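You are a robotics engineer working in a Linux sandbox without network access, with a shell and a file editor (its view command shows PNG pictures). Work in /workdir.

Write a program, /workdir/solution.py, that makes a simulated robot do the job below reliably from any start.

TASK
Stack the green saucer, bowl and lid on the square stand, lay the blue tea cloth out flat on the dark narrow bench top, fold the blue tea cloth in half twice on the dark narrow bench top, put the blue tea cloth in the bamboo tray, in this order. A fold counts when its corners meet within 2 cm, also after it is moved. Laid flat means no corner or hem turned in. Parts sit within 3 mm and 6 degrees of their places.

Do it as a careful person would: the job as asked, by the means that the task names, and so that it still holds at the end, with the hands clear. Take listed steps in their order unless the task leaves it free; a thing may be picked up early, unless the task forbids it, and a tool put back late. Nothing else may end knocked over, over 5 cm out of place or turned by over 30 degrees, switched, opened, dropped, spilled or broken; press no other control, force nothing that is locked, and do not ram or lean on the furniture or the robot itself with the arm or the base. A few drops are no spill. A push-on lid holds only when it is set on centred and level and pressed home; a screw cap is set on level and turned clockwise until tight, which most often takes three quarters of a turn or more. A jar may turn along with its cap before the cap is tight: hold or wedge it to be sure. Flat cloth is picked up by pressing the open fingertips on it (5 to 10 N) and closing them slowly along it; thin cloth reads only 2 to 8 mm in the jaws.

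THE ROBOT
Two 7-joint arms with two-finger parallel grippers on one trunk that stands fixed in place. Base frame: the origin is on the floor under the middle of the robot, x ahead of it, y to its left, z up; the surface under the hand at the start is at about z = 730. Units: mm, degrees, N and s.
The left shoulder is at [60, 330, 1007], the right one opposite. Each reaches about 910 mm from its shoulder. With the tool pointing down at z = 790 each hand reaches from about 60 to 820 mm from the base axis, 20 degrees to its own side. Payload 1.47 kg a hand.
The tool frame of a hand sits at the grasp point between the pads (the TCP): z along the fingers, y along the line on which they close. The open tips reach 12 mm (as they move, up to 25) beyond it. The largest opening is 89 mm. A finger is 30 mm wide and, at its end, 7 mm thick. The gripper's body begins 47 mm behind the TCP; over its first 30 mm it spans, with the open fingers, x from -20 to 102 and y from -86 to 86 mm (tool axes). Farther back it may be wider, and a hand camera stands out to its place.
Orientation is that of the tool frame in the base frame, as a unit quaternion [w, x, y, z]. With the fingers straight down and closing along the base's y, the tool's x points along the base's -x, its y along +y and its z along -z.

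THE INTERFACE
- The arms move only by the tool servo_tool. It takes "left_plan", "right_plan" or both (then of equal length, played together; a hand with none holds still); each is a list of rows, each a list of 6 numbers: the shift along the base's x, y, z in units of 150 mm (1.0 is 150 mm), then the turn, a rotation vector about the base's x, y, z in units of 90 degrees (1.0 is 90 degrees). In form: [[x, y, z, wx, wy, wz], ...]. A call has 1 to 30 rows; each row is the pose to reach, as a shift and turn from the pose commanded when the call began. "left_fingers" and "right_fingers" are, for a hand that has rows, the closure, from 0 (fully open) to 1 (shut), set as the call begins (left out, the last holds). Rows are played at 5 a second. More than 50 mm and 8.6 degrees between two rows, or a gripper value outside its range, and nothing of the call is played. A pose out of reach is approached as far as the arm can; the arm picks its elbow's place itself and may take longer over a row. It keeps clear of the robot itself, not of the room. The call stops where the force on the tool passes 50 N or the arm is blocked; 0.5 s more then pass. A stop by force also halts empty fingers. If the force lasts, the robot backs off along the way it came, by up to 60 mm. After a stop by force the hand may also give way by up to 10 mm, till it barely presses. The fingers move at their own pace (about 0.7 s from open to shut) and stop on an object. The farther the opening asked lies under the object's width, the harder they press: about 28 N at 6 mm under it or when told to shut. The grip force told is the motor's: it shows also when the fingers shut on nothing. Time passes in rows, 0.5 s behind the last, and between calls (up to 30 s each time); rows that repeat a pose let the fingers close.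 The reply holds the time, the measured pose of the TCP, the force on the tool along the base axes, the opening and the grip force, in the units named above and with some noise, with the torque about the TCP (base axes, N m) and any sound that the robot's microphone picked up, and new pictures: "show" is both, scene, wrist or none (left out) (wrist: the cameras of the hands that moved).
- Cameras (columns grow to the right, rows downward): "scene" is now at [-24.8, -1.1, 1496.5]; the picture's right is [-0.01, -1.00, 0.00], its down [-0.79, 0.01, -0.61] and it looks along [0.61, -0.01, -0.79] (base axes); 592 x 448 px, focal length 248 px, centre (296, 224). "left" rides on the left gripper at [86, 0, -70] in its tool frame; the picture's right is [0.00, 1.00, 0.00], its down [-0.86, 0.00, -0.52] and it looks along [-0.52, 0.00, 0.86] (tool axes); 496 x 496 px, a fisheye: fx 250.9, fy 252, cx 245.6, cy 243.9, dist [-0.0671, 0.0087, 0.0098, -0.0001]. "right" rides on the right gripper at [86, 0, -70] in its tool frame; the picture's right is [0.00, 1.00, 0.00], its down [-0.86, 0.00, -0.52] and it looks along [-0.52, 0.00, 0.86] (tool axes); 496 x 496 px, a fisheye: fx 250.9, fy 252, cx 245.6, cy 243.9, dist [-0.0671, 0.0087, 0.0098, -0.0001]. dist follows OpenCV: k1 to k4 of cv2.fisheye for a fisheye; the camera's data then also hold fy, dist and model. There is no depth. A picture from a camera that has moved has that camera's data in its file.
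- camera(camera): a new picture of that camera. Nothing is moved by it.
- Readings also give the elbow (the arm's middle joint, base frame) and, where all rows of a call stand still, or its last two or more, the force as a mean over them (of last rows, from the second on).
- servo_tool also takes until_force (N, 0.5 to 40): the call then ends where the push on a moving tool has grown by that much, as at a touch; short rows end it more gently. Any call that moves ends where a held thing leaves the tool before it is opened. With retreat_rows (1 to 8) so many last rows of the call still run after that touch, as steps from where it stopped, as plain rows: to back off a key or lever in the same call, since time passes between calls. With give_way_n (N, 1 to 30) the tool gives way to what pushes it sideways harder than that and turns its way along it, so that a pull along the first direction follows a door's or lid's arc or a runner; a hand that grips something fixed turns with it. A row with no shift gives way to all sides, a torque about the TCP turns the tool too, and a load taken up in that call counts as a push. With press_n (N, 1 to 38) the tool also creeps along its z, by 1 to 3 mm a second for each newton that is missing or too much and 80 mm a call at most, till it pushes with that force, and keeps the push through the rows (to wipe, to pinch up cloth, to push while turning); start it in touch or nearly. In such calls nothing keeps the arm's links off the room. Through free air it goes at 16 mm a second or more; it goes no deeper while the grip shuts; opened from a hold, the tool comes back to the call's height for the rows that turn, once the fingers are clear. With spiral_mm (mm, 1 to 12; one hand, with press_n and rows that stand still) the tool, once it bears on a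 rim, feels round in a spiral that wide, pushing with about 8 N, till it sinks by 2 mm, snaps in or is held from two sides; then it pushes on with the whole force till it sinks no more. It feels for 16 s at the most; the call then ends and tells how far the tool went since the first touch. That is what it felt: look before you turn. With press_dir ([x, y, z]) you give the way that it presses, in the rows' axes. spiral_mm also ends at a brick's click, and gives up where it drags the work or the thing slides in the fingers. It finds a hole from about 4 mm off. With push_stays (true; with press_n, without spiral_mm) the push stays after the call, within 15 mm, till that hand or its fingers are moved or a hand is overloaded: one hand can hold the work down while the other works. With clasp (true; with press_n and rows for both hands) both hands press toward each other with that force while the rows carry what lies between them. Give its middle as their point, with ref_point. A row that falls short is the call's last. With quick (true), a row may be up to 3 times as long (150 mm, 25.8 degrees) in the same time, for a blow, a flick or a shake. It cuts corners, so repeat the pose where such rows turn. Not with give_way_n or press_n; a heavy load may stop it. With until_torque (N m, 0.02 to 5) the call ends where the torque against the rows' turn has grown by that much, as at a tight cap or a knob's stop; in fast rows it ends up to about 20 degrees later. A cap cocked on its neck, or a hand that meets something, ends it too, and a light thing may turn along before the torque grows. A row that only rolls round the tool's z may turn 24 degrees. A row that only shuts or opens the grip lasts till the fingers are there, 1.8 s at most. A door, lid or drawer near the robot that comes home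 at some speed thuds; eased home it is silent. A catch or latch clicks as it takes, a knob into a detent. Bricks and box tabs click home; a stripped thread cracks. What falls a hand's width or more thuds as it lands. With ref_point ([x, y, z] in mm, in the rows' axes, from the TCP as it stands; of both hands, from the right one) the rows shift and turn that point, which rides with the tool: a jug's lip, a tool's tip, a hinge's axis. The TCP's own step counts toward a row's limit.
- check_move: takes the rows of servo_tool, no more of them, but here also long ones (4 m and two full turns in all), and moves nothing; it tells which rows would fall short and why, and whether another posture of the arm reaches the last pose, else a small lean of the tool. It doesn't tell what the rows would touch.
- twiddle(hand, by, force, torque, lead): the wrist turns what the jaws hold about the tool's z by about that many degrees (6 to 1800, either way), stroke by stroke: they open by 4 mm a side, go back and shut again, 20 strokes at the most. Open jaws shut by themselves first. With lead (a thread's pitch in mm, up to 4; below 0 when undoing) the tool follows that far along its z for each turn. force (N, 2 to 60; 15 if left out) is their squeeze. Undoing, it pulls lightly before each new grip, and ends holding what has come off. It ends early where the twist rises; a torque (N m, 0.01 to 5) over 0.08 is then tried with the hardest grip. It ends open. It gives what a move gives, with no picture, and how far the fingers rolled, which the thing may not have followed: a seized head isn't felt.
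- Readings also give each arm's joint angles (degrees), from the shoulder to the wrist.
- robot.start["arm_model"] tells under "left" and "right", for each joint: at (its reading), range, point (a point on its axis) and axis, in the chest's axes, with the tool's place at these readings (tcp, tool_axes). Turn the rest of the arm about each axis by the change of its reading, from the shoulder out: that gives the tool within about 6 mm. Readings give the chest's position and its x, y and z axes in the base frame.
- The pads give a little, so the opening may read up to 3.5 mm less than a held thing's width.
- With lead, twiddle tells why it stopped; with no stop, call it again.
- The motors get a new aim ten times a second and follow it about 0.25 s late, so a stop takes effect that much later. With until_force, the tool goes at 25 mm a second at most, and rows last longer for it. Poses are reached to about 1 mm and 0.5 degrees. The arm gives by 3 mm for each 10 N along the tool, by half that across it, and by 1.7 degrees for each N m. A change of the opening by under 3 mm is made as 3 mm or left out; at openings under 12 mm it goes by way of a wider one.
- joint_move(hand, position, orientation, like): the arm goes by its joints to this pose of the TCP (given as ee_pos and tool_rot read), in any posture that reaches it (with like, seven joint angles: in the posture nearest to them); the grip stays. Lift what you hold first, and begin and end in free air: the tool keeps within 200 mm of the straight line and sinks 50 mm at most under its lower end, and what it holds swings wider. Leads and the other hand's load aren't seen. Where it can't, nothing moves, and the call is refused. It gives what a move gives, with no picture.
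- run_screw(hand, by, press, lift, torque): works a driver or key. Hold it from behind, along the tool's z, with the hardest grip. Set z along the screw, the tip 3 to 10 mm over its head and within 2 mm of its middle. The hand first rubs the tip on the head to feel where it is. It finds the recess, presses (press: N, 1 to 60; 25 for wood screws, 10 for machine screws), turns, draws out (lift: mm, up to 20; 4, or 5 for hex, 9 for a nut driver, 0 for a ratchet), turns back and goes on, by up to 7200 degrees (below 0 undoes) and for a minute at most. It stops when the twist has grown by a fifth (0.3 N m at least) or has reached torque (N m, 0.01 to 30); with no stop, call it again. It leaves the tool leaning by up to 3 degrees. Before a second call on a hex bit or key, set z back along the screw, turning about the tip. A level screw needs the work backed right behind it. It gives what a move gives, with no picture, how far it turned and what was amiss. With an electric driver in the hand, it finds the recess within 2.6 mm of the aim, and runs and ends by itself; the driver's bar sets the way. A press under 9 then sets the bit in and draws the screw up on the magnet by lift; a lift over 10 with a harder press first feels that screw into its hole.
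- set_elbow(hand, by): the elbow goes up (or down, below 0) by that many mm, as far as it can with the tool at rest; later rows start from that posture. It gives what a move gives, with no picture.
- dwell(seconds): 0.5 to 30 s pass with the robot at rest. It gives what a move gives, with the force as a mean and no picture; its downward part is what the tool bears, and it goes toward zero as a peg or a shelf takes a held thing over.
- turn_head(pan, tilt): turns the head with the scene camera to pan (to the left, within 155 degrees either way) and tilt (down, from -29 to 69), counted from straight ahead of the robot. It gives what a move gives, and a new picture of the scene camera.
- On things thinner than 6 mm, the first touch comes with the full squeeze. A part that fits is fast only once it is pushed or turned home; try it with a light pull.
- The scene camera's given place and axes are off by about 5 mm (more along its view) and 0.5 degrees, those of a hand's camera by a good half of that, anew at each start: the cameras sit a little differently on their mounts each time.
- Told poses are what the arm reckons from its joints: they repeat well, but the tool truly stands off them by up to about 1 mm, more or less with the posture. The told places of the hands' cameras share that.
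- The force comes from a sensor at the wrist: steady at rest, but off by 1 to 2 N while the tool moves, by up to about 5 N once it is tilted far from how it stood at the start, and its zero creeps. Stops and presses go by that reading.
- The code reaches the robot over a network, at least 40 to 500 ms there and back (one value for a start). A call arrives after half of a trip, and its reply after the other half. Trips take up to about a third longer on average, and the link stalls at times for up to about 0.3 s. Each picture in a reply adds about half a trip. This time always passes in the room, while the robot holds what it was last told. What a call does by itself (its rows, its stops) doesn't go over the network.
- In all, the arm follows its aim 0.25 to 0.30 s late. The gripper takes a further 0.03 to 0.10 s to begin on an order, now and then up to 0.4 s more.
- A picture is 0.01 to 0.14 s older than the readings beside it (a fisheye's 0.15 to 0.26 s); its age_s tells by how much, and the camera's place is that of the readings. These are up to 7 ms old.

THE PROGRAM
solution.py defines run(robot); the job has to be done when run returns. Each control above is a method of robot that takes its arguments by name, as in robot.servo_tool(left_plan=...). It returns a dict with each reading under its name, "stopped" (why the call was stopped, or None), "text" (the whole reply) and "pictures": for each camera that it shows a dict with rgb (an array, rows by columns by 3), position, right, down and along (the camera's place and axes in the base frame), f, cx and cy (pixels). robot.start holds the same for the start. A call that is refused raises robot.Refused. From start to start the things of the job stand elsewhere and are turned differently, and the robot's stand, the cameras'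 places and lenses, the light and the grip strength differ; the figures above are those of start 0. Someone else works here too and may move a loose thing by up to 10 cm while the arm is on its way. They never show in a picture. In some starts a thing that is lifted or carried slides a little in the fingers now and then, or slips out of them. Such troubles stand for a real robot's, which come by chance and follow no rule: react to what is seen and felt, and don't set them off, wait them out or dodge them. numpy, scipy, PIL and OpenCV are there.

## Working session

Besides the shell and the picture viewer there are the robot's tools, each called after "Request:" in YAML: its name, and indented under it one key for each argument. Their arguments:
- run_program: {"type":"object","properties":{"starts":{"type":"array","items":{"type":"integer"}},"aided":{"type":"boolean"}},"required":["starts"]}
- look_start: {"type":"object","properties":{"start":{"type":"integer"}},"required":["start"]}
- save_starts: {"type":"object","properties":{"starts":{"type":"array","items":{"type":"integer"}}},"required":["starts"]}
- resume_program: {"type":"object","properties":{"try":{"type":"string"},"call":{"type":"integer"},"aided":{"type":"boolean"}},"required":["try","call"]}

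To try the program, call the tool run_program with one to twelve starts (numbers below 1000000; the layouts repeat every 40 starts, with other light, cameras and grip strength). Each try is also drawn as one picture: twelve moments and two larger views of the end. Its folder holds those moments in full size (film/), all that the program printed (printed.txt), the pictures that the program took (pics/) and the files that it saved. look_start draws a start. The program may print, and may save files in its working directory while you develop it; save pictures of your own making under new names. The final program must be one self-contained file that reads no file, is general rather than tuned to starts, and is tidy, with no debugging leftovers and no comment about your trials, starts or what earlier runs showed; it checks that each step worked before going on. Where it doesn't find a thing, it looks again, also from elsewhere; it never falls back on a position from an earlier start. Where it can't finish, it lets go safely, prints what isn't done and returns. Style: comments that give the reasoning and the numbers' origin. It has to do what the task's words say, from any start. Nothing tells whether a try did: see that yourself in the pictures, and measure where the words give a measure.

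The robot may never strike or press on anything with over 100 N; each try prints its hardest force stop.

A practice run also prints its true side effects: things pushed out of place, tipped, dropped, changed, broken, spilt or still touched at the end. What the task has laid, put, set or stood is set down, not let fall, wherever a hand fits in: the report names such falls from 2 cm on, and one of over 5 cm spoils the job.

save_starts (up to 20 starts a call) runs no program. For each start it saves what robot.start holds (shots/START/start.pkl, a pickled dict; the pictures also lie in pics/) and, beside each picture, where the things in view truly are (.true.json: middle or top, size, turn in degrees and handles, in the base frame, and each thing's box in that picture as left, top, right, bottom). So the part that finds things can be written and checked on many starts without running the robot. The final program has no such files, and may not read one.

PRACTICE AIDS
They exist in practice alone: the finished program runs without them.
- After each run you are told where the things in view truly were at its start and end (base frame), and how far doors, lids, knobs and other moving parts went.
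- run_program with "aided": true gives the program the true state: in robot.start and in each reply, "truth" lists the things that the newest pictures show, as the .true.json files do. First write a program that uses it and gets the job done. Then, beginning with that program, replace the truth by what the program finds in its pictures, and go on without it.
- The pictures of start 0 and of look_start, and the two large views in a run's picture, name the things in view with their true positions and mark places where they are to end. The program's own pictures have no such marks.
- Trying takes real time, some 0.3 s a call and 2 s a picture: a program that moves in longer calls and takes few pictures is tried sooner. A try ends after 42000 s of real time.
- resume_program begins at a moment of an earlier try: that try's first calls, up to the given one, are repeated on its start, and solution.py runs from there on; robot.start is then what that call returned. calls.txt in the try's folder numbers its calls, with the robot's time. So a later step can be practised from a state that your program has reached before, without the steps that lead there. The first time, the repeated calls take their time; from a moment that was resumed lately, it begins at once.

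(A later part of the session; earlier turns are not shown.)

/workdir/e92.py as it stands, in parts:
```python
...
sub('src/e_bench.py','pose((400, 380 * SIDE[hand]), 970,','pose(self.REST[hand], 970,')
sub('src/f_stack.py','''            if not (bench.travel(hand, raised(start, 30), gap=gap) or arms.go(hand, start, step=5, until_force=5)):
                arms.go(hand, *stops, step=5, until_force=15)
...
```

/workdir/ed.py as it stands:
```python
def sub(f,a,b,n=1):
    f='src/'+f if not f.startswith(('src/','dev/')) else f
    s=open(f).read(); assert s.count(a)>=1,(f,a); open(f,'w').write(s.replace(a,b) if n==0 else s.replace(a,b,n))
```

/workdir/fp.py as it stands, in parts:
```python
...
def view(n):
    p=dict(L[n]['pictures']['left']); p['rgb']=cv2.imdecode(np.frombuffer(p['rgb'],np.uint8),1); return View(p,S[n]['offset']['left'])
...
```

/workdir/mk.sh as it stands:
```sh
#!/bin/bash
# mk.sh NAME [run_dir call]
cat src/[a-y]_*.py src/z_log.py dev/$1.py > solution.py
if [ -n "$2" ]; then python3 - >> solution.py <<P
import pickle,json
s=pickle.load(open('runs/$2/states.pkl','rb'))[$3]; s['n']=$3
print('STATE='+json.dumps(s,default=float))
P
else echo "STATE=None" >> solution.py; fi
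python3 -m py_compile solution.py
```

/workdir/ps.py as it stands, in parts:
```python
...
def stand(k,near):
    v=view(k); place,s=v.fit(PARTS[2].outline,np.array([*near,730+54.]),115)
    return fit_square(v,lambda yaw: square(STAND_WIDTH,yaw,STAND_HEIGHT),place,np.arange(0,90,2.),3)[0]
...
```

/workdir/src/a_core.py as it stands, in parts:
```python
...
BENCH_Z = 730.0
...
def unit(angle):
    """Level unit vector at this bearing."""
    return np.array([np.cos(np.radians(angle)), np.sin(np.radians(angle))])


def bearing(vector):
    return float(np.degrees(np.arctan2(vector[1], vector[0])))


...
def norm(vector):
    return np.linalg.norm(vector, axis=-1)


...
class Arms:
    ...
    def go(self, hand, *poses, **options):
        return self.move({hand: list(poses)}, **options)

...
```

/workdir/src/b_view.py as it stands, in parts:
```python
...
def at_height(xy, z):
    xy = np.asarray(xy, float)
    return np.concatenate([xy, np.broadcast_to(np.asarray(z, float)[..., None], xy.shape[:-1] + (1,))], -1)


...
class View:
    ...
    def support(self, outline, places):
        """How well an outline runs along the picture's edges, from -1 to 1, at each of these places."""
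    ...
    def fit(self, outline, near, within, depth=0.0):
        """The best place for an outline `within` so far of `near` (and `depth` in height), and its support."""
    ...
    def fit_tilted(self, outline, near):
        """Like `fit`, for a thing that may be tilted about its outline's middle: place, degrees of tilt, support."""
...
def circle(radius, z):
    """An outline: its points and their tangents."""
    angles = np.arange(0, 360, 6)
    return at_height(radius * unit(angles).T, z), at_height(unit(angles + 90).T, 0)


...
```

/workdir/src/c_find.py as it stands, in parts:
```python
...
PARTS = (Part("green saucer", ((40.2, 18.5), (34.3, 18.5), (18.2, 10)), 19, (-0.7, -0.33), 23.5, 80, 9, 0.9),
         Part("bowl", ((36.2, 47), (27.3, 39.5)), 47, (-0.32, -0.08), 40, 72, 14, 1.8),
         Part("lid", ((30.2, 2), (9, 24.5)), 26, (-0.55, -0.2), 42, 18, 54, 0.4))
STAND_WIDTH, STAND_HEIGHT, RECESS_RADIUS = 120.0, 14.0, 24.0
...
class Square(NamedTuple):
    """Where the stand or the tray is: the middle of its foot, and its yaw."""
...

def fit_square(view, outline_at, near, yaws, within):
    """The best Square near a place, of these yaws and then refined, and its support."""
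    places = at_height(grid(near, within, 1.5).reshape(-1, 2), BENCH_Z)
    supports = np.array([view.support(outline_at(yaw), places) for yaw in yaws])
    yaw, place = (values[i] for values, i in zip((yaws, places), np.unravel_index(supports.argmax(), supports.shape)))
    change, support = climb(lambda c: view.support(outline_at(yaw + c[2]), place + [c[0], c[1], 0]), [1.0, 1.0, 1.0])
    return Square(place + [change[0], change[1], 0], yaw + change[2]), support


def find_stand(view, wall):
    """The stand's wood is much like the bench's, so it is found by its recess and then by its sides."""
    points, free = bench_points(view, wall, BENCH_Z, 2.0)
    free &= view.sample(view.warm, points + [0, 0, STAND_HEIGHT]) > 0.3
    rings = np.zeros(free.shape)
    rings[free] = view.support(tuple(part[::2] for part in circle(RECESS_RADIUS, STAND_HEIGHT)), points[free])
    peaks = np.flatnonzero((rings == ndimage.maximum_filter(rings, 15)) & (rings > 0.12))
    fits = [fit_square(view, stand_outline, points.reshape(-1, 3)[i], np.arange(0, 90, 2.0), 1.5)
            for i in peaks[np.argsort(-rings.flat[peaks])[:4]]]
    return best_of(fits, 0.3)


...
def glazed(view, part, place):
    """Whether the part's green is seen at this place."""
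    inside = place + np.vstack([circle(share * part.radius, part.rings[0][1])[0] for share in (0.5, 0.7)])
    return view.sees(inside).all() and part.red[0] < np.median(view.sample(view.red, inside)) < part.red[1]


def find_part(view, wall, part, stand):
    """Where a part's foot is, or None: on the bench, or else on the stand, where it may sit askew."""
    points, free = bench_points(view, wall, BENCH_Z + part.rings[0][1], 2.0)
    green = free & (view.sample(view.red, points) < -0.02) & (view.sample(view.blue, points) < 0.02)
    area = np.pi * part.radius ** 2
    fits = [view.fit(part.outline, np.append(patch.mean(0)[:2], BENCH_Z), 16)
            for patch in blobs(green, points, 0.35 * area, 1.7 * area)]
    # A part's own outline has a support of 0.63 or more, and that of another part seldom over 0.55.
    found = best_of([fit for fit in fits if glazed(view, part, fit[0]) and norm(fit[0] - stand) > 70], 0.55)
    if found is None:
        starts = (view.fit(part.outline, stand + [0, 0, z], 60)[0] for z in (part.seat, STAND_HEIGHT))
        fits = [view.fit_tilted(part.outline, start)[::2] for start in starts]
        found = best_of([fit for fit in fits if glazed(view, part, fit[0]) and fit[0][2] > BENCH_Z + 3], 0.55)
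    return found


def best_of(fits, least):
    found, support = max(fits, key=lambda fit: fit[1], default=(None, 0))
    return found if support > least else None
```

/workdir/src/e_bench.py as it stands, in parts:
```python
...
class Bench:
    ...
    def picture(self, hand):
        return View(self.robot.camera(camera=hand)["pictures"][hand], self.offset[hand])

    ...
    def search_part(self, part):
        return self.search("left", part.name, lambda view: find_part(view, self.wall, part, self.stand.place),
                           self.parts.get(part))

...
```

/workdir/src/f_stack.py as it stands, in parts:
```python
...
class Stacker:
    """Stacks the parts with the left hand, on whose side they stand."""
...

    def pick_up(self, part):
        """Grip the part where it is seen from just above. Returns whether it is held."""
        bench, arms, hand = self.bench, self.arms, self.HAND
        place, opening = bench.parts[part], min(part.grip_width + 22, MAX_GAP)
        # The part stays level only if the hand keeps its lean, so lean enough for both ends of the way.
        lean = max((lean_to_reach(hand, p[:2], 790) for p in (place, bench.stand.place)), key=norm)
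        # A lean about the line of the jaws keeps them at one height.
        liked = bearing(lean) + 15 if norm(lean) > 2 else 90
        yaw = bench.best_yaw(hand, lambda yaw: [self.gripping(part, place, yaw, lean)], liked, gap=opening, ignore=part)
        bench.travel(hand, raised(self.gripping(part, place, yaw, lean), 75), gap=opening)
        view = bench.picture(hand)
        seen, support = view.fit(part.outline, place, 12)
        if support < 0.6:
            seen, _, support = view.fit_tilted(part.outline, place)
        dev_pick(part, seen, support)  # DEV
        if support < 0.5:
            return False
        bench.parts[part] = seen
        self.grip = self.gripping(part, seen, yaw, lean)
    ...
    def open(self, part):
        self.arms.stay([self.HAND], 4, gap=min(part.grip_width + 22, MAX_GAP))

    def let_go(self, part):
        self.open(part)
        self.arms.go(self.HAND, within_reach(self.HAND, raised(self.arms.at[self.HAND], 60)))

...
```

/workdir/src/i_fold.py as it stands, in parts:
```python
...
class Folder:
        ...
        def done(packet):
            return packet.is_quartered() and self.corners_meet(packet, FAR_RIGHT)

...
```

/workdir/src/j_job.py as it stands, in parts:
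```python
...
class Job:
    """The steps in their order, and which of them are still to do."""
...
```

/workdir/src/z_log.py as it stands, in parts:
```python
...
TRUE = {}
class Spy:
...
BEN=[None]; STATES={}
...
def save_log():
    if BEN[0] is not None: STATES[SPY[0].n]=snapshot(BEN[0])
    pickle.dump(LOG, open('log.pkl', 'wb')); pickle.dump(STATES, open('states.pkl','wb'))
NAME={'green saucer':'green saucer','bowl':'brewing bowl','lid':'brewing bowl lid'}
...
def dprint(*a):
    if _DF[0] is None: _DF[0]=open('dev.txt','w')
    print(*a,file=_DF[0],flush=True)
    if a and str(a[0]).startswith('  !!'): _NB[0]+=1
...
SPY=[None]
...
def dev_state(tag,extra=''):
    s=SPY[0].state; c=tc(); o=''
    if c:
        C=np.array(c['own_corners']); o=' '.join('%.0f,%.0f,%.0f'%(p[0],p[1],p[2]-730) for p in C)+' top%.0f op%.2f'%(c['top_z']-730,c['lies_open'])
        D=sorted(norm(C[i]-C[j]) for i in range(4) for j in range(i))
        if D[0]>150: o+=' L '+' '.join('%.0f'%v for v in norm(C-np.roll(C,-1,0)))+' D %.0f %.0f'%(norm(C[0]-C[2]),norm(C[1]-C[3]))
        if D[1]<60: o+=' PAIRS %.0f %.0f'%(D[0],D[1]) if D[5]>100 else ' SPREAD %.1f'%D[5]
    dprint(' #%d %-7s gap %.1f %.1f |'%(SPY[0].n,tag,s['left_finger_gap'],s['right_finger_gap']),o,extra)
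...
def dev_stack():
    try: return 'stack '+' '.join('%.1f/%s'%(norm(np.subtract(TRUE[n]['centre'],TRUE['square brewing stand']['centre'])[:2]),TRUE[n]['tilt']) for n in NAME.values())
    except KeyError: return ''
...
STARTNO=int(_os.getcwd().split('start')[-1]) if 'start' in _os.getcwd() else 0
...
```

```bash
cd /workdir && for p in ucer bowl lid; do echo $p true: $(cat v/fp[01].txt | awk -v p=$p '$3==p && $5>0 {print $5}' | sort -n | tr '\n' ' '); echo $p false: $(cat v/fp[01].txt | awk -v p=$p '$3==p && $7>0 {print $7}' | sort -nr | head -8| tr '\n' ' '); done; sed -n '/^def find_stand/,/^def find_tray/p' src/c_find.py | head -3; grep -h -A3 "left the tool" runs/0[6-9]*/dev.txt | grep -c "left hand): the held"; grep -l "could not be centred\|was not found" runs/0[6-9]*/printed.txt
```

```text
ucer true: 0.55 0.56 0.56 0.56 0.56 0.57 0.58 0.58 0.59 0.60 0.61 0.61
ucer false:
bowl true: 0.70 0.71 0.72 0.74
bowl false: 0.46 0.45
lid true: 0.54 0.66 0.70 0.73 0.74 0.74 0.75 0.75 0.75 0.75 0.76 0.76 0.76 0.77 0.77 0.77 0.77 0.78 0.78
lid false: 0.59 0.56 0.56 0.54 0.54 0.54 0.53 0.52
def find_stand(view, wall):
    """The stand's wood is much like the bench's, so it is found by its recess and then by its sides."""
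    points, free = bench_points(view, wall, BENCH_Z, 2.0)
6
runs/067_start4/printed.txt
runs/070_start91/printed.txt
runs/073_start1/printed.txt
runs/073_start23/printed.txt
runs/073_start28/printed.txt
runs/073_start83/printed.txt
runs/083_start1035/printed.txt
runs/086_start367/printed.txt
runs/089_start5035/printed.txt
runs/090_start6022/printed.txt
runs/099_start427/printed.txt
```

```bash
cd /workdir && cat v/fp[01].txt | awk '$3=="ucer" && $5>0 {printf "%s:%s=%s ", $1,$2,$5}'; echo; python - <<'E'
from ed import sub
sub('c_find.py','''def fit_square(''','''def peaks(view, outline, places, among):
    """The four places of a grid, `among` these, at which an outline has its highest peaks of support."""
    supports = np.zeros(among.shape)
    supports[among] = view.support(outline, places[among])
    highest = (supports == ndimage.maximum_filter(supports, 15)) & (supports > 0.12)
    return places[highest][np.argsort(-supports[highest])[:4]]


def fit_square(''')
sub('c_find.py','''    rings = np.zeros(free.shape)
    rings[free] = view.support(tuple(part[::2] for part in circle(RECESS_RADIUS, STAND_HEIGHT)), points[free])
    peaks = np.flatnonzero((rings == ndimage.maximum_filter(rings, 15)) & (rings > 0.12))
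    fits = [fit_square(view, stand_outline, points.reshape(-1, 3)[i], np.arange(0, 90, 2.0), 1.5)
            for i in peaks[np.argsort(-rings.flat[peaks])[:4]]]
    return best_of(fits, 0.3)
''','''    rings = peaks(view, tuple(part[::2] for part in circle(RECESS_RADIUS, STAND_HEIGHT)), points, free)
    return best_of([fit_square(view, stand_outline, ring, np.arange(0, 90, 2.0), 1.5) for ring in rings], 0.3)
''')
sub('c_find.py','''    """Where a part's foot is, or None: on the bench, or else on the stand, where it may sit askew."""''',
'''    """Where a part's foot is, or None: level on the bench, or else askew on the stand or leaning on something."""''')
sub('c_find.py','''        starts = (view.fit(part.outline, stand + [0, 0, z], 60)[0] for z in (part.seat, STAND_HEIGHT))
        fits = [view.fit_tilted(part.outline, start)[::2] for start in starts]
        found = best_of([fit for fit in fits if glazed(view, part, fit[0]) and fit[0][2] > BENCH_Z + 3], 0.55)
''','''        starts = [*(view.fit(part.outline, stand + [0, 0, z], 60)[0] for z in (part.seat, STAND_HEIGHT)),
                  *peaks(view, part.outline, at_height(points[..., :2], BENCH_Z + 7), ndimage.binary_fill_holes(green))]
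        fits = [view.fit_tilted(part.outline, start)[::2] for start in starts]
        # Free to tilt, a wrong outline fits a little better.
        found = best_of([fit for fit in fits if glazed(view, part, fit[0]) and fit[0][2] > BENCH_Z + 3], 0.6)
''')
sub('f_stack.py','''        liked = bearing(lean) + 15 if norm(lean) > 2 else 90
''','''        liked = bearing(lean) + 15 if norm(lean) > 2 else 90
        if self.hidden(part, liked):
            liked += 180
''')
sub('f_stack.py','''    def pick_up(self, part):''','''    def hidden(self, part, yaw):
        """Whether a taller part would stand between this one and the camera of a hand that grips it at this yaw."""
        place = self.bench.parts[part]
        before = place[:2] - (part.radius + 12) * unit(yaw)
        return any(norm(at[:2] - before) < other.radius + 15 and at[2] + other.height > place[2] + part.rings[0][1] + 20
                   for other, at in self.bench.parts.items() if other is not part)

    def pick_up(self, part):''')
E
cat > dev/s2.py <<'E'
_run=run
def run(robot):
    robot=Spy(robot); SPY[0]=robot
    def stack(self):
        B=BEN[0]=self.bench
        robot.n=STATE['n']; B.arms.wall=STATE['wall']; B.offset={h:np.array(v) for h,v in STATE['offset'].items()}
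        B.stand,B.tray=(Square(np.array(STATE[k][0]),STATE[k][1]) for k in('stand','tray')); B.arms.at={h:np.array(v) for h,v in STATE['at'].items()}
        B.parts={p:B.stand.place+[0,0,p.seat] for p in PARTS}; B.parts[PARTS[2]]=np.array([569,234,730.]); self.stacker.stacked=list(PARTS[:2])
        self.stacker.let_go(PARTS[2]); B.parts[PARTS[2]]=B.search_part(PARTS[2])
        self.stacker.stack(PARTS[2]); self.left_to_do=list(self.STEPS[1:])
    Job.stack=stack; Job.do_cloth=lambda s:None
    try: _run(robot)
    finally:
        dev_state('END',dev_stack()); save_log(); print(open('dev.txt').read())
E
./mk.sh s2 099_start427 74
```

```text
086_start321:331=0.59 086_start323:277=0.56 086_start364:24=0.60 086_start364:262=0.56 086_start374:284=0.58 099_start411:304=0.55 086_start372:260=0.61 099_start405:287=0.58 099_start409:300=0.56 099_start414:24=0.61 099_start414:287=0.57 099_start439:275=0.56 
```

Request:
resume_program:
  try: "099_start427"
  call: 74
  aided: true

```text
start 427: the program ran to its end; ended at 229 s after 43 calls; force stops 0; side effects: none; picture: runs/100_start427/film.png
truly, at the start (base frame, mm): square brewing stand middle [726.0, 199.0, 737.0], turned -67.0 degrees; green saucer middle [768.0, 401.0, 739.0], turned 50.0 degrees; brewing bowl middle [622.0, 358.0, 753.0], turned -130.0 degrees; brewing bowl lid middle [569.0, 234.0, 743.0], turned -73.0 degrees; blue tea cloth middle [777.0, 60.0, 745.0], its own corners [[768.0, 8.0, 731.0], [742.0, 120.0, 731.0], [881.0, 114.0, 731.0], [794.0, -67.0, 731.0]], 30% lying open; dark narrow bench top top [724.0, -265.0, 730.0], turned -90.0 degrees; cloth tray top [700.0, -255.0, 735.0], turned -90.0 degrees; bamboo tray middle [700.0, -255.0, 739.0], turned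 -90.0 degrees; upper lantern storey middle [610.0, -455.0, 750.0], turned -90.0 degrees; large lantern roof middle [735.0, -500.0, 753.0], turned -90.0 degrees; lantern floor middle [610.0, -555.0, 745.0], turned -90.0 degrees
truly, at the end (base frame, mm): square brewing stand middle [726.0, 199.0, 737.0], turned -67.0 degrees; green saucer middle [725.0, 198.0, 748.0], turned 45.0 degrees; brewing bowl middle [726.0, 199.0, 767.0], turned -131.0 degrees; brewing bowl lid middle [726.0, 199.0, 797.0], turned -92.0 degrees; blue tea cloth middle [777.0, 60.0, 745.0], its own corners [[768.0, 8.0, 731.0], [742.0, 120.0, 731.0], [881.0, 114.0, 731.0], [794.0, -67.0, 731.0]], 30% lying open; dark narrow bench top top [724.0, -265.0, 730.0], turned -90.0 degrees; cloth tray top [700.0, -255.0, 735.0], turned -90.0 degrees; small pink petal middle [488.0, 697.0, 769.0], turned 0.0 degrees; upper lantern storey middle [610.0, -455.0, 750.0], turned -90.0 degrees; lotus bud middle [627.0, 713.0, 796.0], turned -90.0 degrees; small pink petal middle [488.0, 765.0, 769.0], turned 0.0 degrees; lantern floor middle [610.0, -555.0, 745.0], turned -90.0 degrees; petal rack middle [553.0, 765.0, 740.0], turned -90.0 degrees; small pink petal middle [488.0, 833.0, 769.0], turned 0.0 degrees; bamboo tray middle [700.0, -255.0, 739.0], turned -90.0 degrees; frog finial middle [600.0, -670.0, 746.0], turned -90.0 degrees
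Not done: lay the cloth flat; fold the cloth twice; put the cloth in the tray.
   [87] stopped in row 6 (left hand): the held thing left the tool; the commanded pose is now the measured one
   HAND lid rel err along -0.8 across -1.1 z 1.1 tilt 2.9 0.62 slid [-0.1 -0.4 -1.2]
   down 1.2
   check [-0.3 -0.2 54. ] 0.74
   check [-0.3 -0.1 54. ] 0.74
 #117 END     gap 40.6 40.6 | 768,8,1 742,120,1 881,114,1 794,-67,1 top54 op0.30 stack 1.4/0 0.0/0 0.0/0
```

```bash
cd /workdir && python - <<'E'
from ed import sub
sub('c_find.py','''        # Free to tilt, a wrong outline fits a little better.
''','')
sub('c_find.py','BENCH_Z + 3], 0.6)','BENCH_Z + 3], 0.55)')
E
cat > dev/s3.py <<'E'
_run=run
def run(robot):
    robot=Spy(robot); SPY[0]=robot
    rng=np.random.default_rng(STARTNO); victim=PARTS[[2,1,2,0,2,1][STARTNO%6]]; share=rng.uniform(0.55,1.0); done=[False]
    C0=Stacker.carry; J0=Job.stack
    def carry(self,part,xy,liked):
        if part is victim and not done[0]:
            done[0]=True; a=self.arms.at['left'][:2]
            r=C0(self,part,xy+(a-xy)/norm(a-xy)*rng.uniform(0,35),liked)
            self.arms.go('left',self.arms.at['left']+[*((xy-a)/norm(xy-a)*20),0,0,0,0],gap=min(part.grip_width+22,89),hold=3)
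            self.bench.picture('left'); t=TRUE[NAME[part.name]]
            dprint('DROP',part.name,np.subtract(t['centre'],self.bench.stand.place).round(),'tilt',t['tilt'])
            return r
        return C0(self,part,xy,liked)
    def stack(self):
        BEN[0]=self.bench; J0(self)
    Stacker.carry=carry; Job.stack=stack; Job.do_cloth=lambda s:None
    try: _run(robot)
    finally:
        dprint('END',dev_stack()); save_log()
E
./mk.sh s3
```

```text
(no output)
```

Request:
run_program:
  starts: [480,481,482,483,484,485,486,487,488,490,492,493]
  aided: true

```text
start 480: the program ran to its end; ended at 150 s after 97 calls; force stops 0; side effects: none; picture: runs/101_start480/film.png
truly, at the start (base frame, mm): square brewing stand middle [685.0, 291.0, 737.0], turned -162.0 degrees; green saucer middle [679.0, 449.0, 739.0], turned 128.0 degrees; brewing bowl middle [478.0, 407.0, 753.0], turned 20.0 degrees; brewing bowl lid middle [516.0, 250.0, 743.0], turned 66.0 degrees; blue tea cloth middle [691.0, 57.0, 746.0], its own corners [[672.0, 9.0, 731.0], [674.0, 114.0, 731.0], [755.0, 147.0, 731.0], [699.0, -77.0, 731.0]], 33% lying open; dark narrow bench top top [624.0, -265.0, 730.0], turned -90.0 degrees; cloth tray top [600.0, -255.0, 735.0], turned -90.0 degrees; bamboo tray middle [600.0, -255.0, 739.0], turned -90.0 degrees; upper lantern storey middle [510.0, -455.0, 750.0], turned -90.0 degrees
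truly, at the end (base frame, mm): square brewing stand middle [685.0, 291.0, 737.0], turned -162.0 degrees; green saucer middle [685.0, 291.0, 748.0], turned 128.0 degrees; brewing bowl middle [685.0, 291.0, 767.0], turned 20.0 degrees; brewing bowl lid middle [685.0, 291.0, 797.0], turned 38.0 degrees; blue tea cloth middle [691.0, 57.0, 746.0], its own corners [[672.0, 9.0, 731.0], [674.0, 114.0, 731.0], [755.0, 147.0, 731.0], [699.0, -77.0, 731.0]], 33% lying open; dark narrow bench top top [624.0, -265.0, 730.0], turned -90.0 degrees; cloth tray top [600.0, -255.0, 735.0], turned -90.0 degrees; upper lantern storey middle [510.0, -455.0, 750.0], turned -90.0 degrees; small pink petal middle [388.0, 697.0, 769.0], turned 0.0 degrees; lantern floor middle [510.0, -555.0, 745.0], turned -90.0 degrees; small pink petal middle [458.0, 731.0, 769.0], turned 0.0 degrees; small pink petal middle [388.0, 765.0, 769.0], turned 0.0 degrees; bamboo tray middle [600.0, -255.0, 739.0], turned -90.0 degrees; large lantern roof middle [635.0, -500.0, 753.0], turned -90.0 degrees; petal rack middle [453.0, 765.0, 740.0], turned -90.0 degrees; small pink petal middle [458.0, 799.0, 769.0], turned 0.0 degrees
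Not done: lay the cloth flat; fold the cloth twice; put the cloth in the tray.

start 481: the program ran to its end; ended at 111 s after 69 calls; force stops 0; side effects: none; picture: runs/101_start481/film.png
truly, at the start (base frame, mm): square brewing stand middle [482.0, 231.0, 737.0], turned -56.0 degrees; green saucer middle [543.0, 388.0, 739.0], turned 115.0 degrees; brewing bowl middle [338.0, 314.0, 753.0], turned 161.0 degrees; brewing bowl lid middle [320.0, 195.0, 743.0], turned -113.0 degrees; blue tea cloth middle [406.0, 15.0, 746.0], its own corners [[394.0, -30.0, 731.0], [380.0, 67.0, 732.0], [483.0, 100.0, 731.0], [424.0, -120.0, 731.0]], 35% lying open; dark narrow bench top top [424.0, -265.0, 730.0], turned -90.0 degrees; cloth tray top [400.0, -255.0, 735.0], turned -90.0 degrees; bamboo tray middle [400.0, -255.0, 739.0], turned -90.0 degrees
truly, at the end (base frame, mm): square brewing stand middle [482.0, 231.0, 737.0], turned -56.0 degrees; green saucer middle [482.0, 230.0, 748.0], turned 160.0 degrees; brewing bowl middle [486.0, 336.0, 755.0], turned -142.0 degrees; brewing bowl lid middle [320.0, 195.0, 743.0], turned -113.0 degrees; blue tea cloth middle [406.0, 15.0, 746.0], its own corners [[394.0, -30.0, 731.0], [380.0, 67.0, 732.0], [483.0, 100.0, 731.0], [424.0, -120.0, 731.0]], 35% lying open; dark narrow bench top top [424.0, -265.0, 730.0], turned -90.0 degrees; cloth tray top [400.0, -255.0, 735.0], turned -90.0 degrees; upper lantern storey middle [310.0, -455.0, 750.0], turned -90.0 degrees; lotus bud middle [327.0, 713.0, 796.0], turned -90.0 degrees; large lantern roof middle [435.0, -500.0, 753.0], turned -90.0 degrees; finished pagoda lantern middle [578.0, -530.0, 869.0], turned -90.0 degrees; bamboo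 tray middle [400.0, -255.0, 739.0], turned -90.0 degrees; lantern floor middle [310.0, -555.0, 745.0], turned -90.0 degrees; small pink petal middle [258.0, 731.0, 769.0], turned 0.0 degrees; small pink petal middle [188.0, 697.0, 769.0], turned 0.0 degrees; brass incense cup middle [403.0, 770.0, 739.0], turned -90.0 degrees
Stopping: the bowl was not found.
Not done: stack the tea set; lay the cloth flat; fold the cloth twice; put the cloth in the tray.

start 482: the program ran to its end; ended at 176 s after 92 calls; force stops 0; side effects: none; picture: runs/101_start482/film.png
truly, at the start (base frame, mm): square brewing stand middle [673.0, 283.0, 737.0], turned 116.0 degrees; green saucer middle [727.0, 458.0, 739.0], turned -75.0 degrees; brewing bowl middle [538.0, 424.0, 753.0], turned -180.0 degrees; brewing bowl lid middle [502.0, 168.0, 743.0], turned -29.0 degrees; blue tea cloth middle [722.0, 45.0, 746.0], its own corners [[710.0, 3.0, 731.0], [692.0, 120.0, 732.0], [833.0, 88.0, 731.0], [754.0, -59.0, 731.0]], 29% lying open; dark narrow bench top top [624.0, -215.0, 730.0], turned -90.0 degrees; cloth tray top [600.0, -205.0, 735.0], turned -90.0 degrees; bamboo tray middle [600.0, -205.0, 739.0], turned -90.0 degrees
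truly, at the end (base frame, mm): square brewing stand middle [673.0, 283.0, 737.0], turned 116.0 degrees; green saucer middle [673.0, 283.0, 748.0], turned -74.0 degrees; brewing bowl middle [673.0, 284.0, 767.0], turned -180.0 degrees; brewing bowl lid middle [555.0, 417.0, 746.0], turned -40.0 degrees; blue tea cloth middle [722.0, 45.0, 746.0], its own corners [[710.0, 3.0, 731.0], [692.0, 120.0, 732.0], [833.0, 88.0, 731.0], [754.0, -59.0, 731.0]], 29% lying open; dark narrow bench top top [624.0, -215.0, 730.0], turned -90.0 degrees; cloth tray top [600.0, -205.0, 735.0], turned -90.0 degrees; upper lantern storey middle [510.0, -405.0, 750.0], turned -90.0 degrees; lantern floor middle [510.0, -505.0, 745.0], turned -90.0 degrees; lotus bud middle [527.0, 762.0, 796.0], turned -90.0 degrees; small pink petal middle [388.0, 747.0, 769.0], turned 0.0 degrees; large lantern roof middle [635.0, -450.0, 753.0], turned -90.0 degrees; frog finial middle [500.0, -620.0, 746.0], turned -90.0 degrees; small pink petal middle [458.0, 781.0, 769.0], turned 0.0 degrees; bamboo tray middle [600.0, -205.0, 739.0], turned -90.0 degrees; small pink petal middle [388.0, 815.0, 769.0], turned 0.0 degrees
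Stopping: the lid was not found.
Not done: stack the tea set; lay the cloth flat; fold the cloth twice; put the cloth in the tray.

start 483: the program ran to its end; ended at 246 s after 130 calls; force stops 0; side effects: none; picture: runs/101_start483/film.png
truly, at the start (base frame, mm): square brewing stand middle [500.0, 214.0, 737.0], turned 87.0 degrees; green saucer middle [555.0, 359.0, 739.0], turned -66.0 degrees; brewing bowl middle [322.0, 198.0, 753.0], turned 87.0 degrees; brewing bowl lid middle [343.0, 411.0, 743.0], turned 29.0 degrees; blue tea cloth middle [510.0, 43.0, 748.0], its own corners [[496.0, -15.0, 731.0], [488.0, 99.0, 731.0], [565.0, 134.0, 731.0], [536.0, -85.0, 731.0]], 32% lying open; dark narrow bench top top [424.0, -265.0, 730.0], turned -90.0 degrees; cloth tray top [400.0, -255.0, 735.0], turned -90.0 degrees; bamboo tray middle [400.0, -255.0, 739.0], turned -90.0 degrees; upper lantern storey middle [310.0, -455.0, 750.0], turned -90.0 degrees; finished pagoda lantern middle [578.0, -530.0, 869.0], turned -90.0 degrees; large lantern roof middle [435.0, -500.0, 753.0], turned -90.0 degrees
truly, at the end (base frame, mm): square brewing stand middle [500.0, 214.0, 737.0], turned 87.0 degrees; green saucer middle [500.0, 213.0, 748.0], turned -65.0 degrees; brewing bowl middle [500.0, 213.0, 767.0], turned 88.0 degrees; brewing bowl lid middle [500.0, 214.0, 797.0], turned 29.0 degrees; blue tea cloth middle [510.0, 43.0, 748.0], its own corners [[496.0, -15.0, 731.0], [488.0, 99.0, 731.0], [565.0, 134.0, 731.0], [536.0, -85.0, 731.0]], 32% lying open; dark narrow bench top top [424.0, -265.0, 730.0], turned -90.0 degrees; cloth tray top [400.0, -255.0, 735.0], turned -90.0 degrees; upper lantern storey middle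 [310.0, -455.0, 750.0], turned -90.0 degrees; lotus bud middle [327.0, 713.0, 796.0], turned -90.0 degrees; large lantern roof middle [435.0, -500.0, 753.0], turned -90.0 degrees; finished pagoda lantern middle [578.0, -530.0, 869.0], turned -90.0 degrees; bamboo tray middle [400.0, -255.0, 739.0], turned -90.0 degrees; lantern floor middle [310.0, -555.0, 745.0], turned -90.0 degrees; small pink petal middle [258.0, 731.0, 769.0], turned 0.0 degrees; small pink petal middle [188.0, 697.0, 769.0], turned 0.0 degrees; brass incense cup middle [403.0, 770.0, 739.0], turned -90.0 degrees
The green saucer has slid in the fingers; setting it down to take it anew.
Not done: lay the cloth flat; fold the cloth twice; put the cloth in the tray.

start 484: the program ran to its end; ended at 246 s after 129 calls; force stops 0; side effects: none; picture: runs/101_start484/film.png
truly, at the start (base frame, mm): square brewing stand middle [576.0, 270.0, 737.0], turned 6.0 degrees; green saucer middle [664.0, 407.0, 739.0], turned 100.0 degrees; brewing bowl middle [414.0, 398.0, 753.0], turned -10.0 degrees; brewing bowl lid middle [348.0, 291.0, 743.0], turned 38.0 degrees; blue tea cloth middle [550.0, 13.0, 746.0], its own corners [[522.0, -42.0, 731.0], [506.0, 76.0, 732.0], [651.0, 80.0, 731.0], [545.0, -110.0, 731.0]], 32% lying open; dark narrow bench top top [524.0, -265.0, 730.0], turned -90.0 degrees; cloth tray top [500.0, -255.0, 735.0], turned -90.0 degrees; bamboo tray middle [500.0, -255.0, 739.0], turned -90.0 degrees; upper lantern storey middle [410.0, -455.0, 750.0], turned -90.0 degrees
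truly, at the end (base frame, mm): square brewing stand middle [576.0, 270.0, 737.0], turned 6.0 degrees; green saucer middle [575.0, 269.0, 748.0], turned 102.0 degrees; brewing bowl middle [575.0, 269.0, 767.0], turned -11.0 degrees; brewing bowl lid middle [575.0, 269.0, 797.0], turned -138.0 degrees; blue tea cloth middle [550.0, 13.0, 746.0], its own corners [[522.0, -42.0, 731.0], [506.0, 76.0, 732.0], [651.0, 80.0, 731.0], [545.0, -110.0, 731.0]], 32% lying open; dark narrow bench top top [524.0, -265.0, 730.0], turned -90.0 degrees; cloth tray top [500.0, -255.0, 735.0], turned -90.0 degrees; upper lantern storey middle [410.0, -455.0, 750.0], turned -90.0 degrees; lotus bud middle [427.0, 713.0, 796.0], turned -90.0 degrees; bamboo tray middle [500.0, -255.0, 739.0], turned -90.0 degrees; lantern floor middle [410.0, -555.0, 745.0], turned -90.0 degrees; large lantern roof middle [535.0, -500.0, 753.0], turned -90.0 degrees; small pink petal middle [288.0, 697.0, 769.0], turned 0.0 degrees; small pink petal middle [358.0, 731.0, 769.0], turned 0.0 degrees; finished pagoda lantern middle [678.0, -530.0, 869.0], turned -90.0 degrees; small pink petal middle [288.0, 765.0, 769.0], turned 0.0 degrees
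The lid has slid in the fingers; setting it down to take it anew.
Not done: lay the cloth flat; fold the cloth twice; put the cloth in the tray.

start 485: the program ran to its end; ended at 120 s after 69 calls; force stops 0; side effects: none; picture: runs/101_start485/film.png
truly, at the start (base frame, mm): square brewing stand middle [564.0, 241.0, 737.0], turned 133.0 degrees; green saucer middle [523.0, 413.0, 739.0], turned -14.0 degrees; brewing bowl middle [396.0, 399.0, 753.0], turned -38.0 degrees; brewing bowl lid middle [372.0, 276.0, 743.0], turned -160.0 degrees; blue tea cloth middle [547.0, -3.0, 748.0], its own corners [[526.0, -46.0, 733.0], [513.0, 74.0, 731.0], [614.0, 91.0, 731.0], [568.0, -135.0, 731.0]], 35% lying open; dark narrow bench top top [524.0, -265.0, 730.0], turned -90.0 degrees; cloth tray top [500.0, -255.0, 735.0], turned -90.0 degrees; bamboo tray middle [500.0, -255.0, 739.0], turned -90.0 degrees
truly, at the end (base frame, mm): square brewing stand middle [564.0, 241.0, 737.0], turned 133.0 degrees; green saucer middle [564.0, 241.0, 748.0], turned -64.0 degrees; brewing bowl middle [574.0, 355.0, 755.0], turned 9.0 degrees; brewing bowl lid middle [372.0, 276.0, 743.0], turned -160.0 degrees; blue tea cloth middle [547.0, -3.0, 748.0], its own corners [[526.0, -46.0, 733.0], [513.0, 74.0, 731.0], [614.0, 91.0, 731.0], [568.0, -135.0, 731.0]], 35% lying open; dark narrow bench top top [524.0, -265.0, 730.0], turned -90.0 degrees; cloth tray top [500.0, -255.0, 735.0], turned -90.0 degrees; upper lantern storey middle [410.0, -455.0, 750.0], turned -90.0 degrees; lotus bud middle [427.0, 713.0, 796.0], turned -90.0 degrees; lantern floor middle [410.0, -555.0, 745.0], turned -90.0 degrees; bamboo tray middle [500.0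, -255.0, 739.0], turned -90.0 degrees; large lantern roof middle [535.0, -500.0, 753.0], turned -90.0 degrees; small pink petal middle [288.0, 697.0, 769.0], turned 0.0 degrees; small pink petal middle [358.0, 731.0, 769.0], turned 0.0 degrees; finished pagoda lantern middle [678.0, -530.0, 869.0], turned -90.0 degrees; small pink petal middle [288.0, 765.0, 769.0], turned 0.0 degrees
Stopping: the bowl was not found.
Not done: stack the tea set; lay the cloth flat; fold the cloth twice; put the cloth in the tray.

start 486: the program ran to its end; ended at 221 s after 129 calls; force stops 0; side effects: none; picture: runs/101_start486/film.png
truly, at the start (base frame, mm): square brewing stand middle [621.0, 270.0, 737.0], turned 74.0 degrees; green saucer middle [609.0, 428.0, 739.0], turned 171.0 degrees; brewing bowl middle [466.0, 370.0, 753.0], turned -72.0 degrees; brewing bowl lid middle [477.0, 158.0, 743.0], turned -143.0 degrees; blue tea cloth middle [649.0, 62.0, 751.0], its own corners [[614.0, 22.0, 731.0], [609.0, 139.0, 731.0], [636.0, 106.0, 773.0], [679.0, -36.0, 731.0]], 25% lying open; dark narrow bench top top [624.0, -265.0, 730.0], turned -90.0 degrees; cloth tray top [600.0, -255.0, 735.0], turned -90.0 degrees; bamboo tray middle [600.0, -255.0, 739.0], turned -90.0 degrees; upper lantern storey middle [510.0, -455.0, 750.0], turned -90.0 degrees
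truly, at the end (base frame, mm): square brewing stand middle [621.0, 270.0, 737.0], turned 74.0 degrees; green saucer middle [621.0, 269.0, 748.0], turned 166.0 degrees; brewing bowl middle [621.0, 270.0, 767.0], turned -72.0 degrees; brewing bowl lid middle [621.0, 269.0, 797.0], turned 5.0 degrees; blue tea cloth middle [649.0, 62.0, 751.0], its own corners [[614.0, 22.0, 731.0], [609.0, 139.0, 731.0], [636.0, 106.0, 773.0], [679.0, -36.0, 731.0]], 25% lying open; dark narrow bench top top [624.0, -265.0, 730.0], turned -90.0 degrees; cloth tray top [600.0, -255.0, 735.0], turned -90.0 degrees; upper lantern storey middle [510.0, -455.0, 750.0], turned -90.0 degrees; lotus bud middle [527.0, 712.0, 796.0], turned -90.0 degrees; small pink petal middle [388.0, 697.0, 769.0], turned 0.0 degrees; lantern floor middle [510.0, -555.0, 745.0], turned -90.0 degrees; small pink petal middle [458.0, 731.0, 769.0], turned 0.0 degrees; small pink petal middle [388.0, 765.0, 769.0], turned 0.0 degrees; bamboo tray middle [600.0, -255.0, 739.0], turned -90.0 degrees; large lantern roof middle [635.0, -500.0, 753.0], turned -90.0 degrees; petal rack middle [453.0, 765.0, 740.0], turned -90.0 degrees
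The lid has slid in the fingers; setting it down to take it anew.
Not done: lay the cloth flat; fold the cloth twice; put the cloth in the tray.

start 487: the program ran to its end; ended at 125 s after 69 calls; force stops 0; side effects: none; picture: runs/101_start487/film.png
truly, at the start (base frame, mm): square brewing stand middle [561.0, 273.0, 737.0], turned 167.0 degrees; green saucer middle [544.0, 406.0, 739.0], turned 86.0 degrees; brewing bowl middle [437.0, 424.0, 753.0], turned 61.0 degrees; brewing bowl lid middle [374.0, 246.0, 743.0], turned 68.0 degrees; blue tea cloth middle [604.0, 49.0, 749.0], its own corners [[589.0, 2.0, 731.0], [596.0, 115.0, 731.0], [607.0, 71.0, 773.0], [619.0, -71.0, 731.0]], 24% lying open; dark narrow bench top top [524.0, -265.0, 730.0], turned -90.0 degrees; cloth tray top [500.0, -255.0, 735.0], turned -90.0 degrees; bamboo tray middle [500.0, -255.0, 739.0], turned -90.0 degrees; upper lantern storey middle [410.0, -455.0, 750.0], turned -90.0 degrees
truly, at the end (base frame, mm): square brewing stand middle [561.0, 273.0, 737.0], turned 167.0 degrees; green saucer middle [561.0, 272.0, 748.0], turned 46.0 degrees; brewing bowl middle [560.0, 370.0, 755.0], turned 48.0 degrees; brewing bowl lid middle [374.0, 246.0, 743.0], turned 68.0 degrees; blue tea cloth middle [604.0, 49.0, 749.0], its own corners [[589.0, 2.0, 731.0], [596.0, 115.0, 731.0], [607.0, 71.0, 773.0], [619.0, -71.0, 731.0]], 24% lying open; dark narrow bench top top [524.0, -265.0, 730.0], turned -90.0 degrees; cloth tray top [500.0, -255.0, 735.0], turned -90.0 degrees; upper lantern storey middle [410.0, -455.0, 750.0], turned -90.0 degrees; lotus bud middle [427.0, 712.0, 796.0], turned -90.0 degrees; bamboo tray middle [500.0, -255.0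, 739.0], turned -90.0 degrees; lantern floor middle [410.0, -555.0, 745.0], turned -90.0 degrees; large lantern roof middle [535.0, -500.0, 753.0], turned -90.0 degrees; small pink petal middle [288.0, 697.0, 769.0], turned 0.0 degrees; small pink petal middle [358.0, 731.0, 769.0], turned 0.0 degrees; finished pagoda lantern middle [677.0, -530.0, 869.0], turned -90.0 degrees; small pink petal middle [288.0, 765.0, 769.0], turned 0.0 degrees
Stopping: the bowl was not found.
Not done: stack the tea set; lay the cloth flat; fold the cloth twice; put the cloth in the tray.

start 488: the program ran to its end; ended at 181 s after 115 calls; force stops 0; side effects: none; picture: runs/101_start488/film.png
truly, at the start (base frame, mm): square brewing stand middle [477.0, 239.0, 737.0], turned 65.0 degrees; green saucer middle [620.0, 374.0, 739.0], turned 11.0 degrees; brewing bowl middle [379.0, 416.0, 753.0], turned -63.0 degrees; brewing bowl lid middle [335.0, 225.0, 743.0], turned -44.0 degrees; blue tea cloth middle [535.0, -14.0, 750.0], its own corners [[518.0, -64.0, 735.0], [502.0, 53.0, 732.0], [539.0, 30.0, 781.0], [559.0, -119.0, 731.0]], 24% lying open; dark narrow bench top top [524.0, -265.0, 730.0], turned -90.0 degrees; cloth tray top [500.0, -255.0, 735.0], turned -90.0 degrees; lotus bud middle [427.0, 713.0, 796.0], turned -90.0 degrees; small pink petal middle [288.0, 697.0, 769.0], turned 0.0 degrees; small pink petal middle [358.0, 731.0, 769.0], turned 0.0 degrees; small pink petal middle [288.0, 765.0, 769.0], turned 0.0 degrees; small pink petal middle [358.0, 799.0, 769.0], turned 0.0 degrees; petal rack middle [353.0, 765.0, 740.0], turned -90.0 degrees; small pink petal middle [288.0, 833.0, 769.0], turned 0.0 degrees; bamboo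 tray middle [500.0, -255.0, 739.0], turned -90.0 degrees; seed pod middle [428.0, 825.0, 771.0], turned 90.0 degrees
truly, at the end (base frame, mm): square brewing stand middle [477.0, 239.0, 737.0], turned 65.0 degrees; green saucer middle [476.0, 239.0, 748.0], turned 11.0 degrees; brewing bowl middle [477.0, 239.0, 767.0], turned -63.0 degrees; brewing bowl lid middle [477.0, 238.0, 797.0], turned 143.0 degrees; blue tea cloth middle [535.0, -14.0, 750.0], its own corners [[518.0, -64.0, 735.0], [502.0, 53.0, 732.0], [539.0, 30.0, 781.0], [559.0, -119.0, 731.0]], 24% lying open; dark narrow bench top top [524.0, -265.0, 730.0], turned -90.0 degrees; cloth tray top [500.0, -255.0, 735.0], turned -90.0 degrees; upper lantern storey middle [410.0, -455.0, 750.0], turned -90.0 degrees; lotus bud middle [427.0, 713.0, 796.0], turned -90.0 degrees; lantern floor middle [410.0, -555.0, 745.0], turned -90.0 degrees; bamboo tray middle [500.0, -255.0, 739.0], turned -90.0 degrees; large lantern roof middle [535.0, -500.0, 753.0], turned -90.0 degrees; small pink petal middle [288.0, 697.0, 769.0], turned 0.0 degrees; small pink petal middle [358.0, 731.0, 769.0], turned 0.0 degrees; finished pagoda lantern middle [678.0, -530.0, 869.0], turned -90.0 degrees; small pink petal middle [288.0, 765.0, 769.0], turned 0.0 degrees
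The lid has slid in the fingers; setting it down to take it anew.
Not done: lay the cloth flat; fold the cloth twice; put the cloth in the tray.

start 490: the program ran to its end; ended at 224 s after 118 calls; force stops 0; side effects: none; picture: runs/101_start490/film.png
truly, at the start (base frame, mm): square brewing stand middle [607.0, 270.0, 737.0], turned 23.0 degrees; green saucer middle [586.0, 449.0, 739.0], turned -70.0 degrees; brewing bowl middle [383.0, 388.0, 753.0], turned 5.0 degrees; brewing bowl lid middle [444.0, 269.0, 743.0], turned -145.0 degrees; blue tea cloth middle [504.0, 3.0, 746.0], its own corners [[521.0, -26.0, 731.0], [468.0, 58.0, 731.0], [574.0, 94.0, 731.0], [561.0, -113.0, 731.0]], 32% lying open; dark narrow bench top top [524.0, -265.0, 730.0], turned -90.0 degrees; cloth tray top [500.0, -255.0, 735.0], turned -90.0 degrees; bamboo tray middle [500.0, -255.0, 739.0], turned -90.0 degrees; lotus bud middle [427.0, 713.0, 796.0], turned -90.0 degrees
truly, at the end (base frame, mm): square brewing stand middle [607.0, 269.0, 737.0], turned 23.0 degrees; green saucer middle [609.0, 269.0, 748.0], turned -65.0 degrees; brewing bowl middle [608.0, 268.0, 767.0], turned 5.0 degrees; brewing bowl lid middle [608.0, 269.0, 797.0], turned 31.0 degrees; blue tea cloth middle [504.0, 3.0, 746.0], its own corners [[521.0, -26.0, 731.0], [468.0, 58.0, 731.0], [574.0, 94.0, 731.0], [561.0, -113.0, 731.0]], 32% lying open; dark narrow bench top top [524.0, -265.0, 730.0], turned -90.0 degrees; cloth tray top [500.0, -255.0, 735.0], turned -90.0 degrees; upper lantern storey middle [410.0, -455.0, 750.0], turned -90.0 degrees; lotus bud middle [427.0, 713.0, 796.0], turned -90.0 degrees; bamboo tray middle [500.0, -255.0, 739.0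], turned -90.0 degrees; lantern floor middle [410.0, -555.0, 745.0], turned -90.0 degrees; large lantern roof middle [535.0, -500.0, 753.0], turned -90.0 degrees; small pink petal middle [288.0, 697.0, 769.0], turned 0.0 degrees; small pink petal middle [358.0, 731.0, 769.0], turned 0.0 degrees; finished pagoda lantern middle [678.0, -530.0, 869.0], turned -90.0 degrees; small pink petal middle [288.0, 765.0, 769.0], turned 0.0 degrees
The lid has slid in the fingers; setting it down to take it anew.
Not done: lay the cloth flat; fold the cloth twice; put the cloth in the tray.

start 492: the program ran to its end; ended at 180 s after 98 calls; force stops 0; side effects: none; picture: runs/101_start492/film.png
truly, at the start (base frame, mm): square brewing stand middle [628.0, 218.0, 737.0], turned 102.0 degrees; green saucer middle [614.0, 388.0, 739.0], turned 115.0 degrees; brewing bowl middle [482.0, 377.0, 753.0], turned 146.0 degrees; brewing bowl lid middle [466.0, 239.0, 743.0], turned 166.0 degrees; blue tea cloth middle [634.0, 11.0, 747.0], its own corners [[591.0, -41.0, 731.0], [603.0, 75.0, 731.0], [698.0, -14.0, 760.0], [655.0, -122.0, 731.0]], 31% lying open; dark narrow bench top top [624.0, -265.0, 730.0], turned -90.0 degrees; cloth tray top [600.0, -255.0, 735.0], turned -90.0 degrees; bamboo tray middle [600.0, -255.0, 739.0], turned -90.0 degrees
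truly, at the end (base frame, mm): square brewing stand middle [628.0, 218.0, 737.0], turned 102.0 degrees; green saucer middle [628.0, 218.0, 748.0], turned 65.0 degrees; brewing bowl middle [628.0, 218.0, 767.0], turned 146.0 degrees; brewing bowl lid middle [629.0, 218.0, 797.0], turned -56.0 degrees; blue tea cloth middle [634.0, 11.0, 747.0], its own corners [[591.0, -41.0, 731.0], [603.0, 75.0, 731.0], [698.0, -14.0, 760.0], [655.0, -122.0, 731.0]], 31% lying open; dark narrow bench top top [624.0, -265.0, 730.0], turned -90.0 degrees; cloth tray top [600.0, -255.0, 735.0], turned -90.0 degrees; upper lantern storey middle [510.0, -455.0, 750.0], turned -90.0 degrees; small pink petal middle [388.0, 697.0, 769.0], turned 0.0 degrees; lantern floor middle [510.0, -555.0, 745.0], turned -90.0 degrees; small pink petal middle [458.0, 731.0, 769.0], turned 0.0 degrees; small pink petal middle [388.0, 765.0, 769.0], turned 0.0 degrees; bamboo tray middle [600.0, -255.0, 739.0], turned -90.0 degrees; large lantern roof middle [635.0, -500.0, 753.0], turned -90.0 degrees; petal rack middle [453.0, 765.0, 740.0], turned -90.0 degrees; small pink petal middle [458.0, 799.0, 769.0], turned 0.0 degrees
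Not done: lay the cloth flat; fold the cloth twice; put the cloth in the tray.

start 493: the program ran to its end; ended at 141 s after 77 calls; force stops 0; side effects: none; picture: runs/101_start493/film.png
truly, at the start (base frame, mm): square brewing stand middle [632.0, 311.0, 737.0], turned -100.0 degrees; green saucer middle [603.0, 483.0, 739.0], turned 120.0 degrees; brewing bowl middle [442.0, 470.0, 753.0], turned -38.0 degrees; brewing bowl lid middle [484.0, 253.0, 743.0], turned 69.0 degrees; blue tea cloth middle [723.0, 98.0, 748.0], its own corners [[703.0, 48.0, 736.0], [690.0, 166.0, 732.0], [806.0, 177.0, 731.0], [748.0, -9.0, 731.0]], 31% lying open; dark narrow bench top top [624.0, -165.0, 730.0], turned -90.0 degrees; cloth tray top [600.0, -155.0, 735.0], turned -90.0 degrees; bamboo tray middle [600.0, -155.0, 739.0], turned -90.0 degrees; upper lantern storey middle [510.0, -355.0, 750.0], turned -90.0 degrees
truly, at the end (base frame, mm): square brewing stand middle [632.0, 311.0, 737.0], turned -100.0 degrees; green saucer middle [632.0, 311.0, 748.0], turned 120.0 degrees; brewing bowl middle [603.0, 427.0, 755.0], turned -21.0 degrees; brewing bowl lid middle [484.0, 253.0, 743.0], turned 69.0 degrees; blue tea cloth middle [723.0, 98.0, 748.0], its own corners [[703.0, 48.0, 736.0], [690.0, 166.0, 732.0], [806.0, 177.0, 731.0], [748.0, -9.0, 731.0]], 31% lying open; dark narrow bench top top [624.0, -165.0, 730.0], turned -90.0 degrees; cloth tray top [600.0, -155.0, 735.0], turned -90.0 degrees; upper lantern storey middle [510.0, -355.0, 750.0], turned -90.0 degrees; lantern floor middle [510.0, -455.0, 745.0], turned -90.0 degrees; frog finial middle [500.0, -570.0, 746.0], turned -90.0 degrees; large lantern roof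 middle [635.0, -400.0, 753.0], turned -90.0 degrees; small pink petal middle [388.0, 797.0, 769.0], turned 0.0 degrees; lotus bud middle [527.0, 812.0, 796.0], turned -90.0 degrees; bamboo tray middle [600.0, -155.0, 739.0], turned -90.0 degrees; lantern plinth middle [639.0, -580.0, 748.0], turned -90.0 degrees; small pink petal middle [458.0, 831.0, 769.0], turned 0.0 degrees
Stopping: the bowl was not found.
Not done: stack the tea set; lay the cloth flat; fold the cloth twice; put the cloth in the tray.
```

```bash
cd /workdir && cp cand_092.py solution.py && for d in runs/101_*; do echo $d $(grep -E "DROP|END" $d/dev.txt) $(grep -c . $d/calls.txt); done
```

```text
runs/101_start480 DROP lid [-24. 106. 13.] tilt 0 END stack 0.0/0 0.0/0 0.0/0 97
runs/101_start481 DROP bowl [ -4. 107. 25.] tilt 61 END stack 1.0/0 105.1/62 166.0/0 69
runs/101_start482 DROP lid [-110. 157. 16.] tilt 131 END stack 0.0/0 1.0/0 178.5/131 92
runs/101_start483 DROP green saucer [ 6. 75. 17.] tilt 23 END stack 1.0/0 1.0/0 0.0/0 130
runs/101_start484 DROP lid [-34. 81. 21.] tilt 17 END stack 1.4/0 1.4/0 1.4/0 129
runs/101_start485 DROP bowl [ 2. 115. 25.] tilt 61 END stack 0.0/0 114.4/61 195.2/0 69
runs/101_start486 DROP lid [10. 76. 22.] tilt 20 END stack 1.0/0 0.0/0 1.0/0 129
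runs/101_start487 DROP bowl [-0. 95. 25.] tilt 61 END stack 1.0/0 97.0/61 188.9/0 69
runs/101_start488 DROP lid [13. 83. 21.] tilt 18 END stack 1.0/0 0.0/0 1.0/0 115
runs/101_start490 DROP lid [-15. 76. 22.] tilt 19 END stack 2.0/0 1.4/0 1.0/0 118
runs/101_start492 DROP lid [-2. 98. 13.] tilt 0 END stack 0.0/0 0.0/0 1.0/0 98
runs/101_start493 DROP bowl [-29. 116. 25.] tilt 61 END stack 0.0/0 119.6/61 159.0/0 77
```

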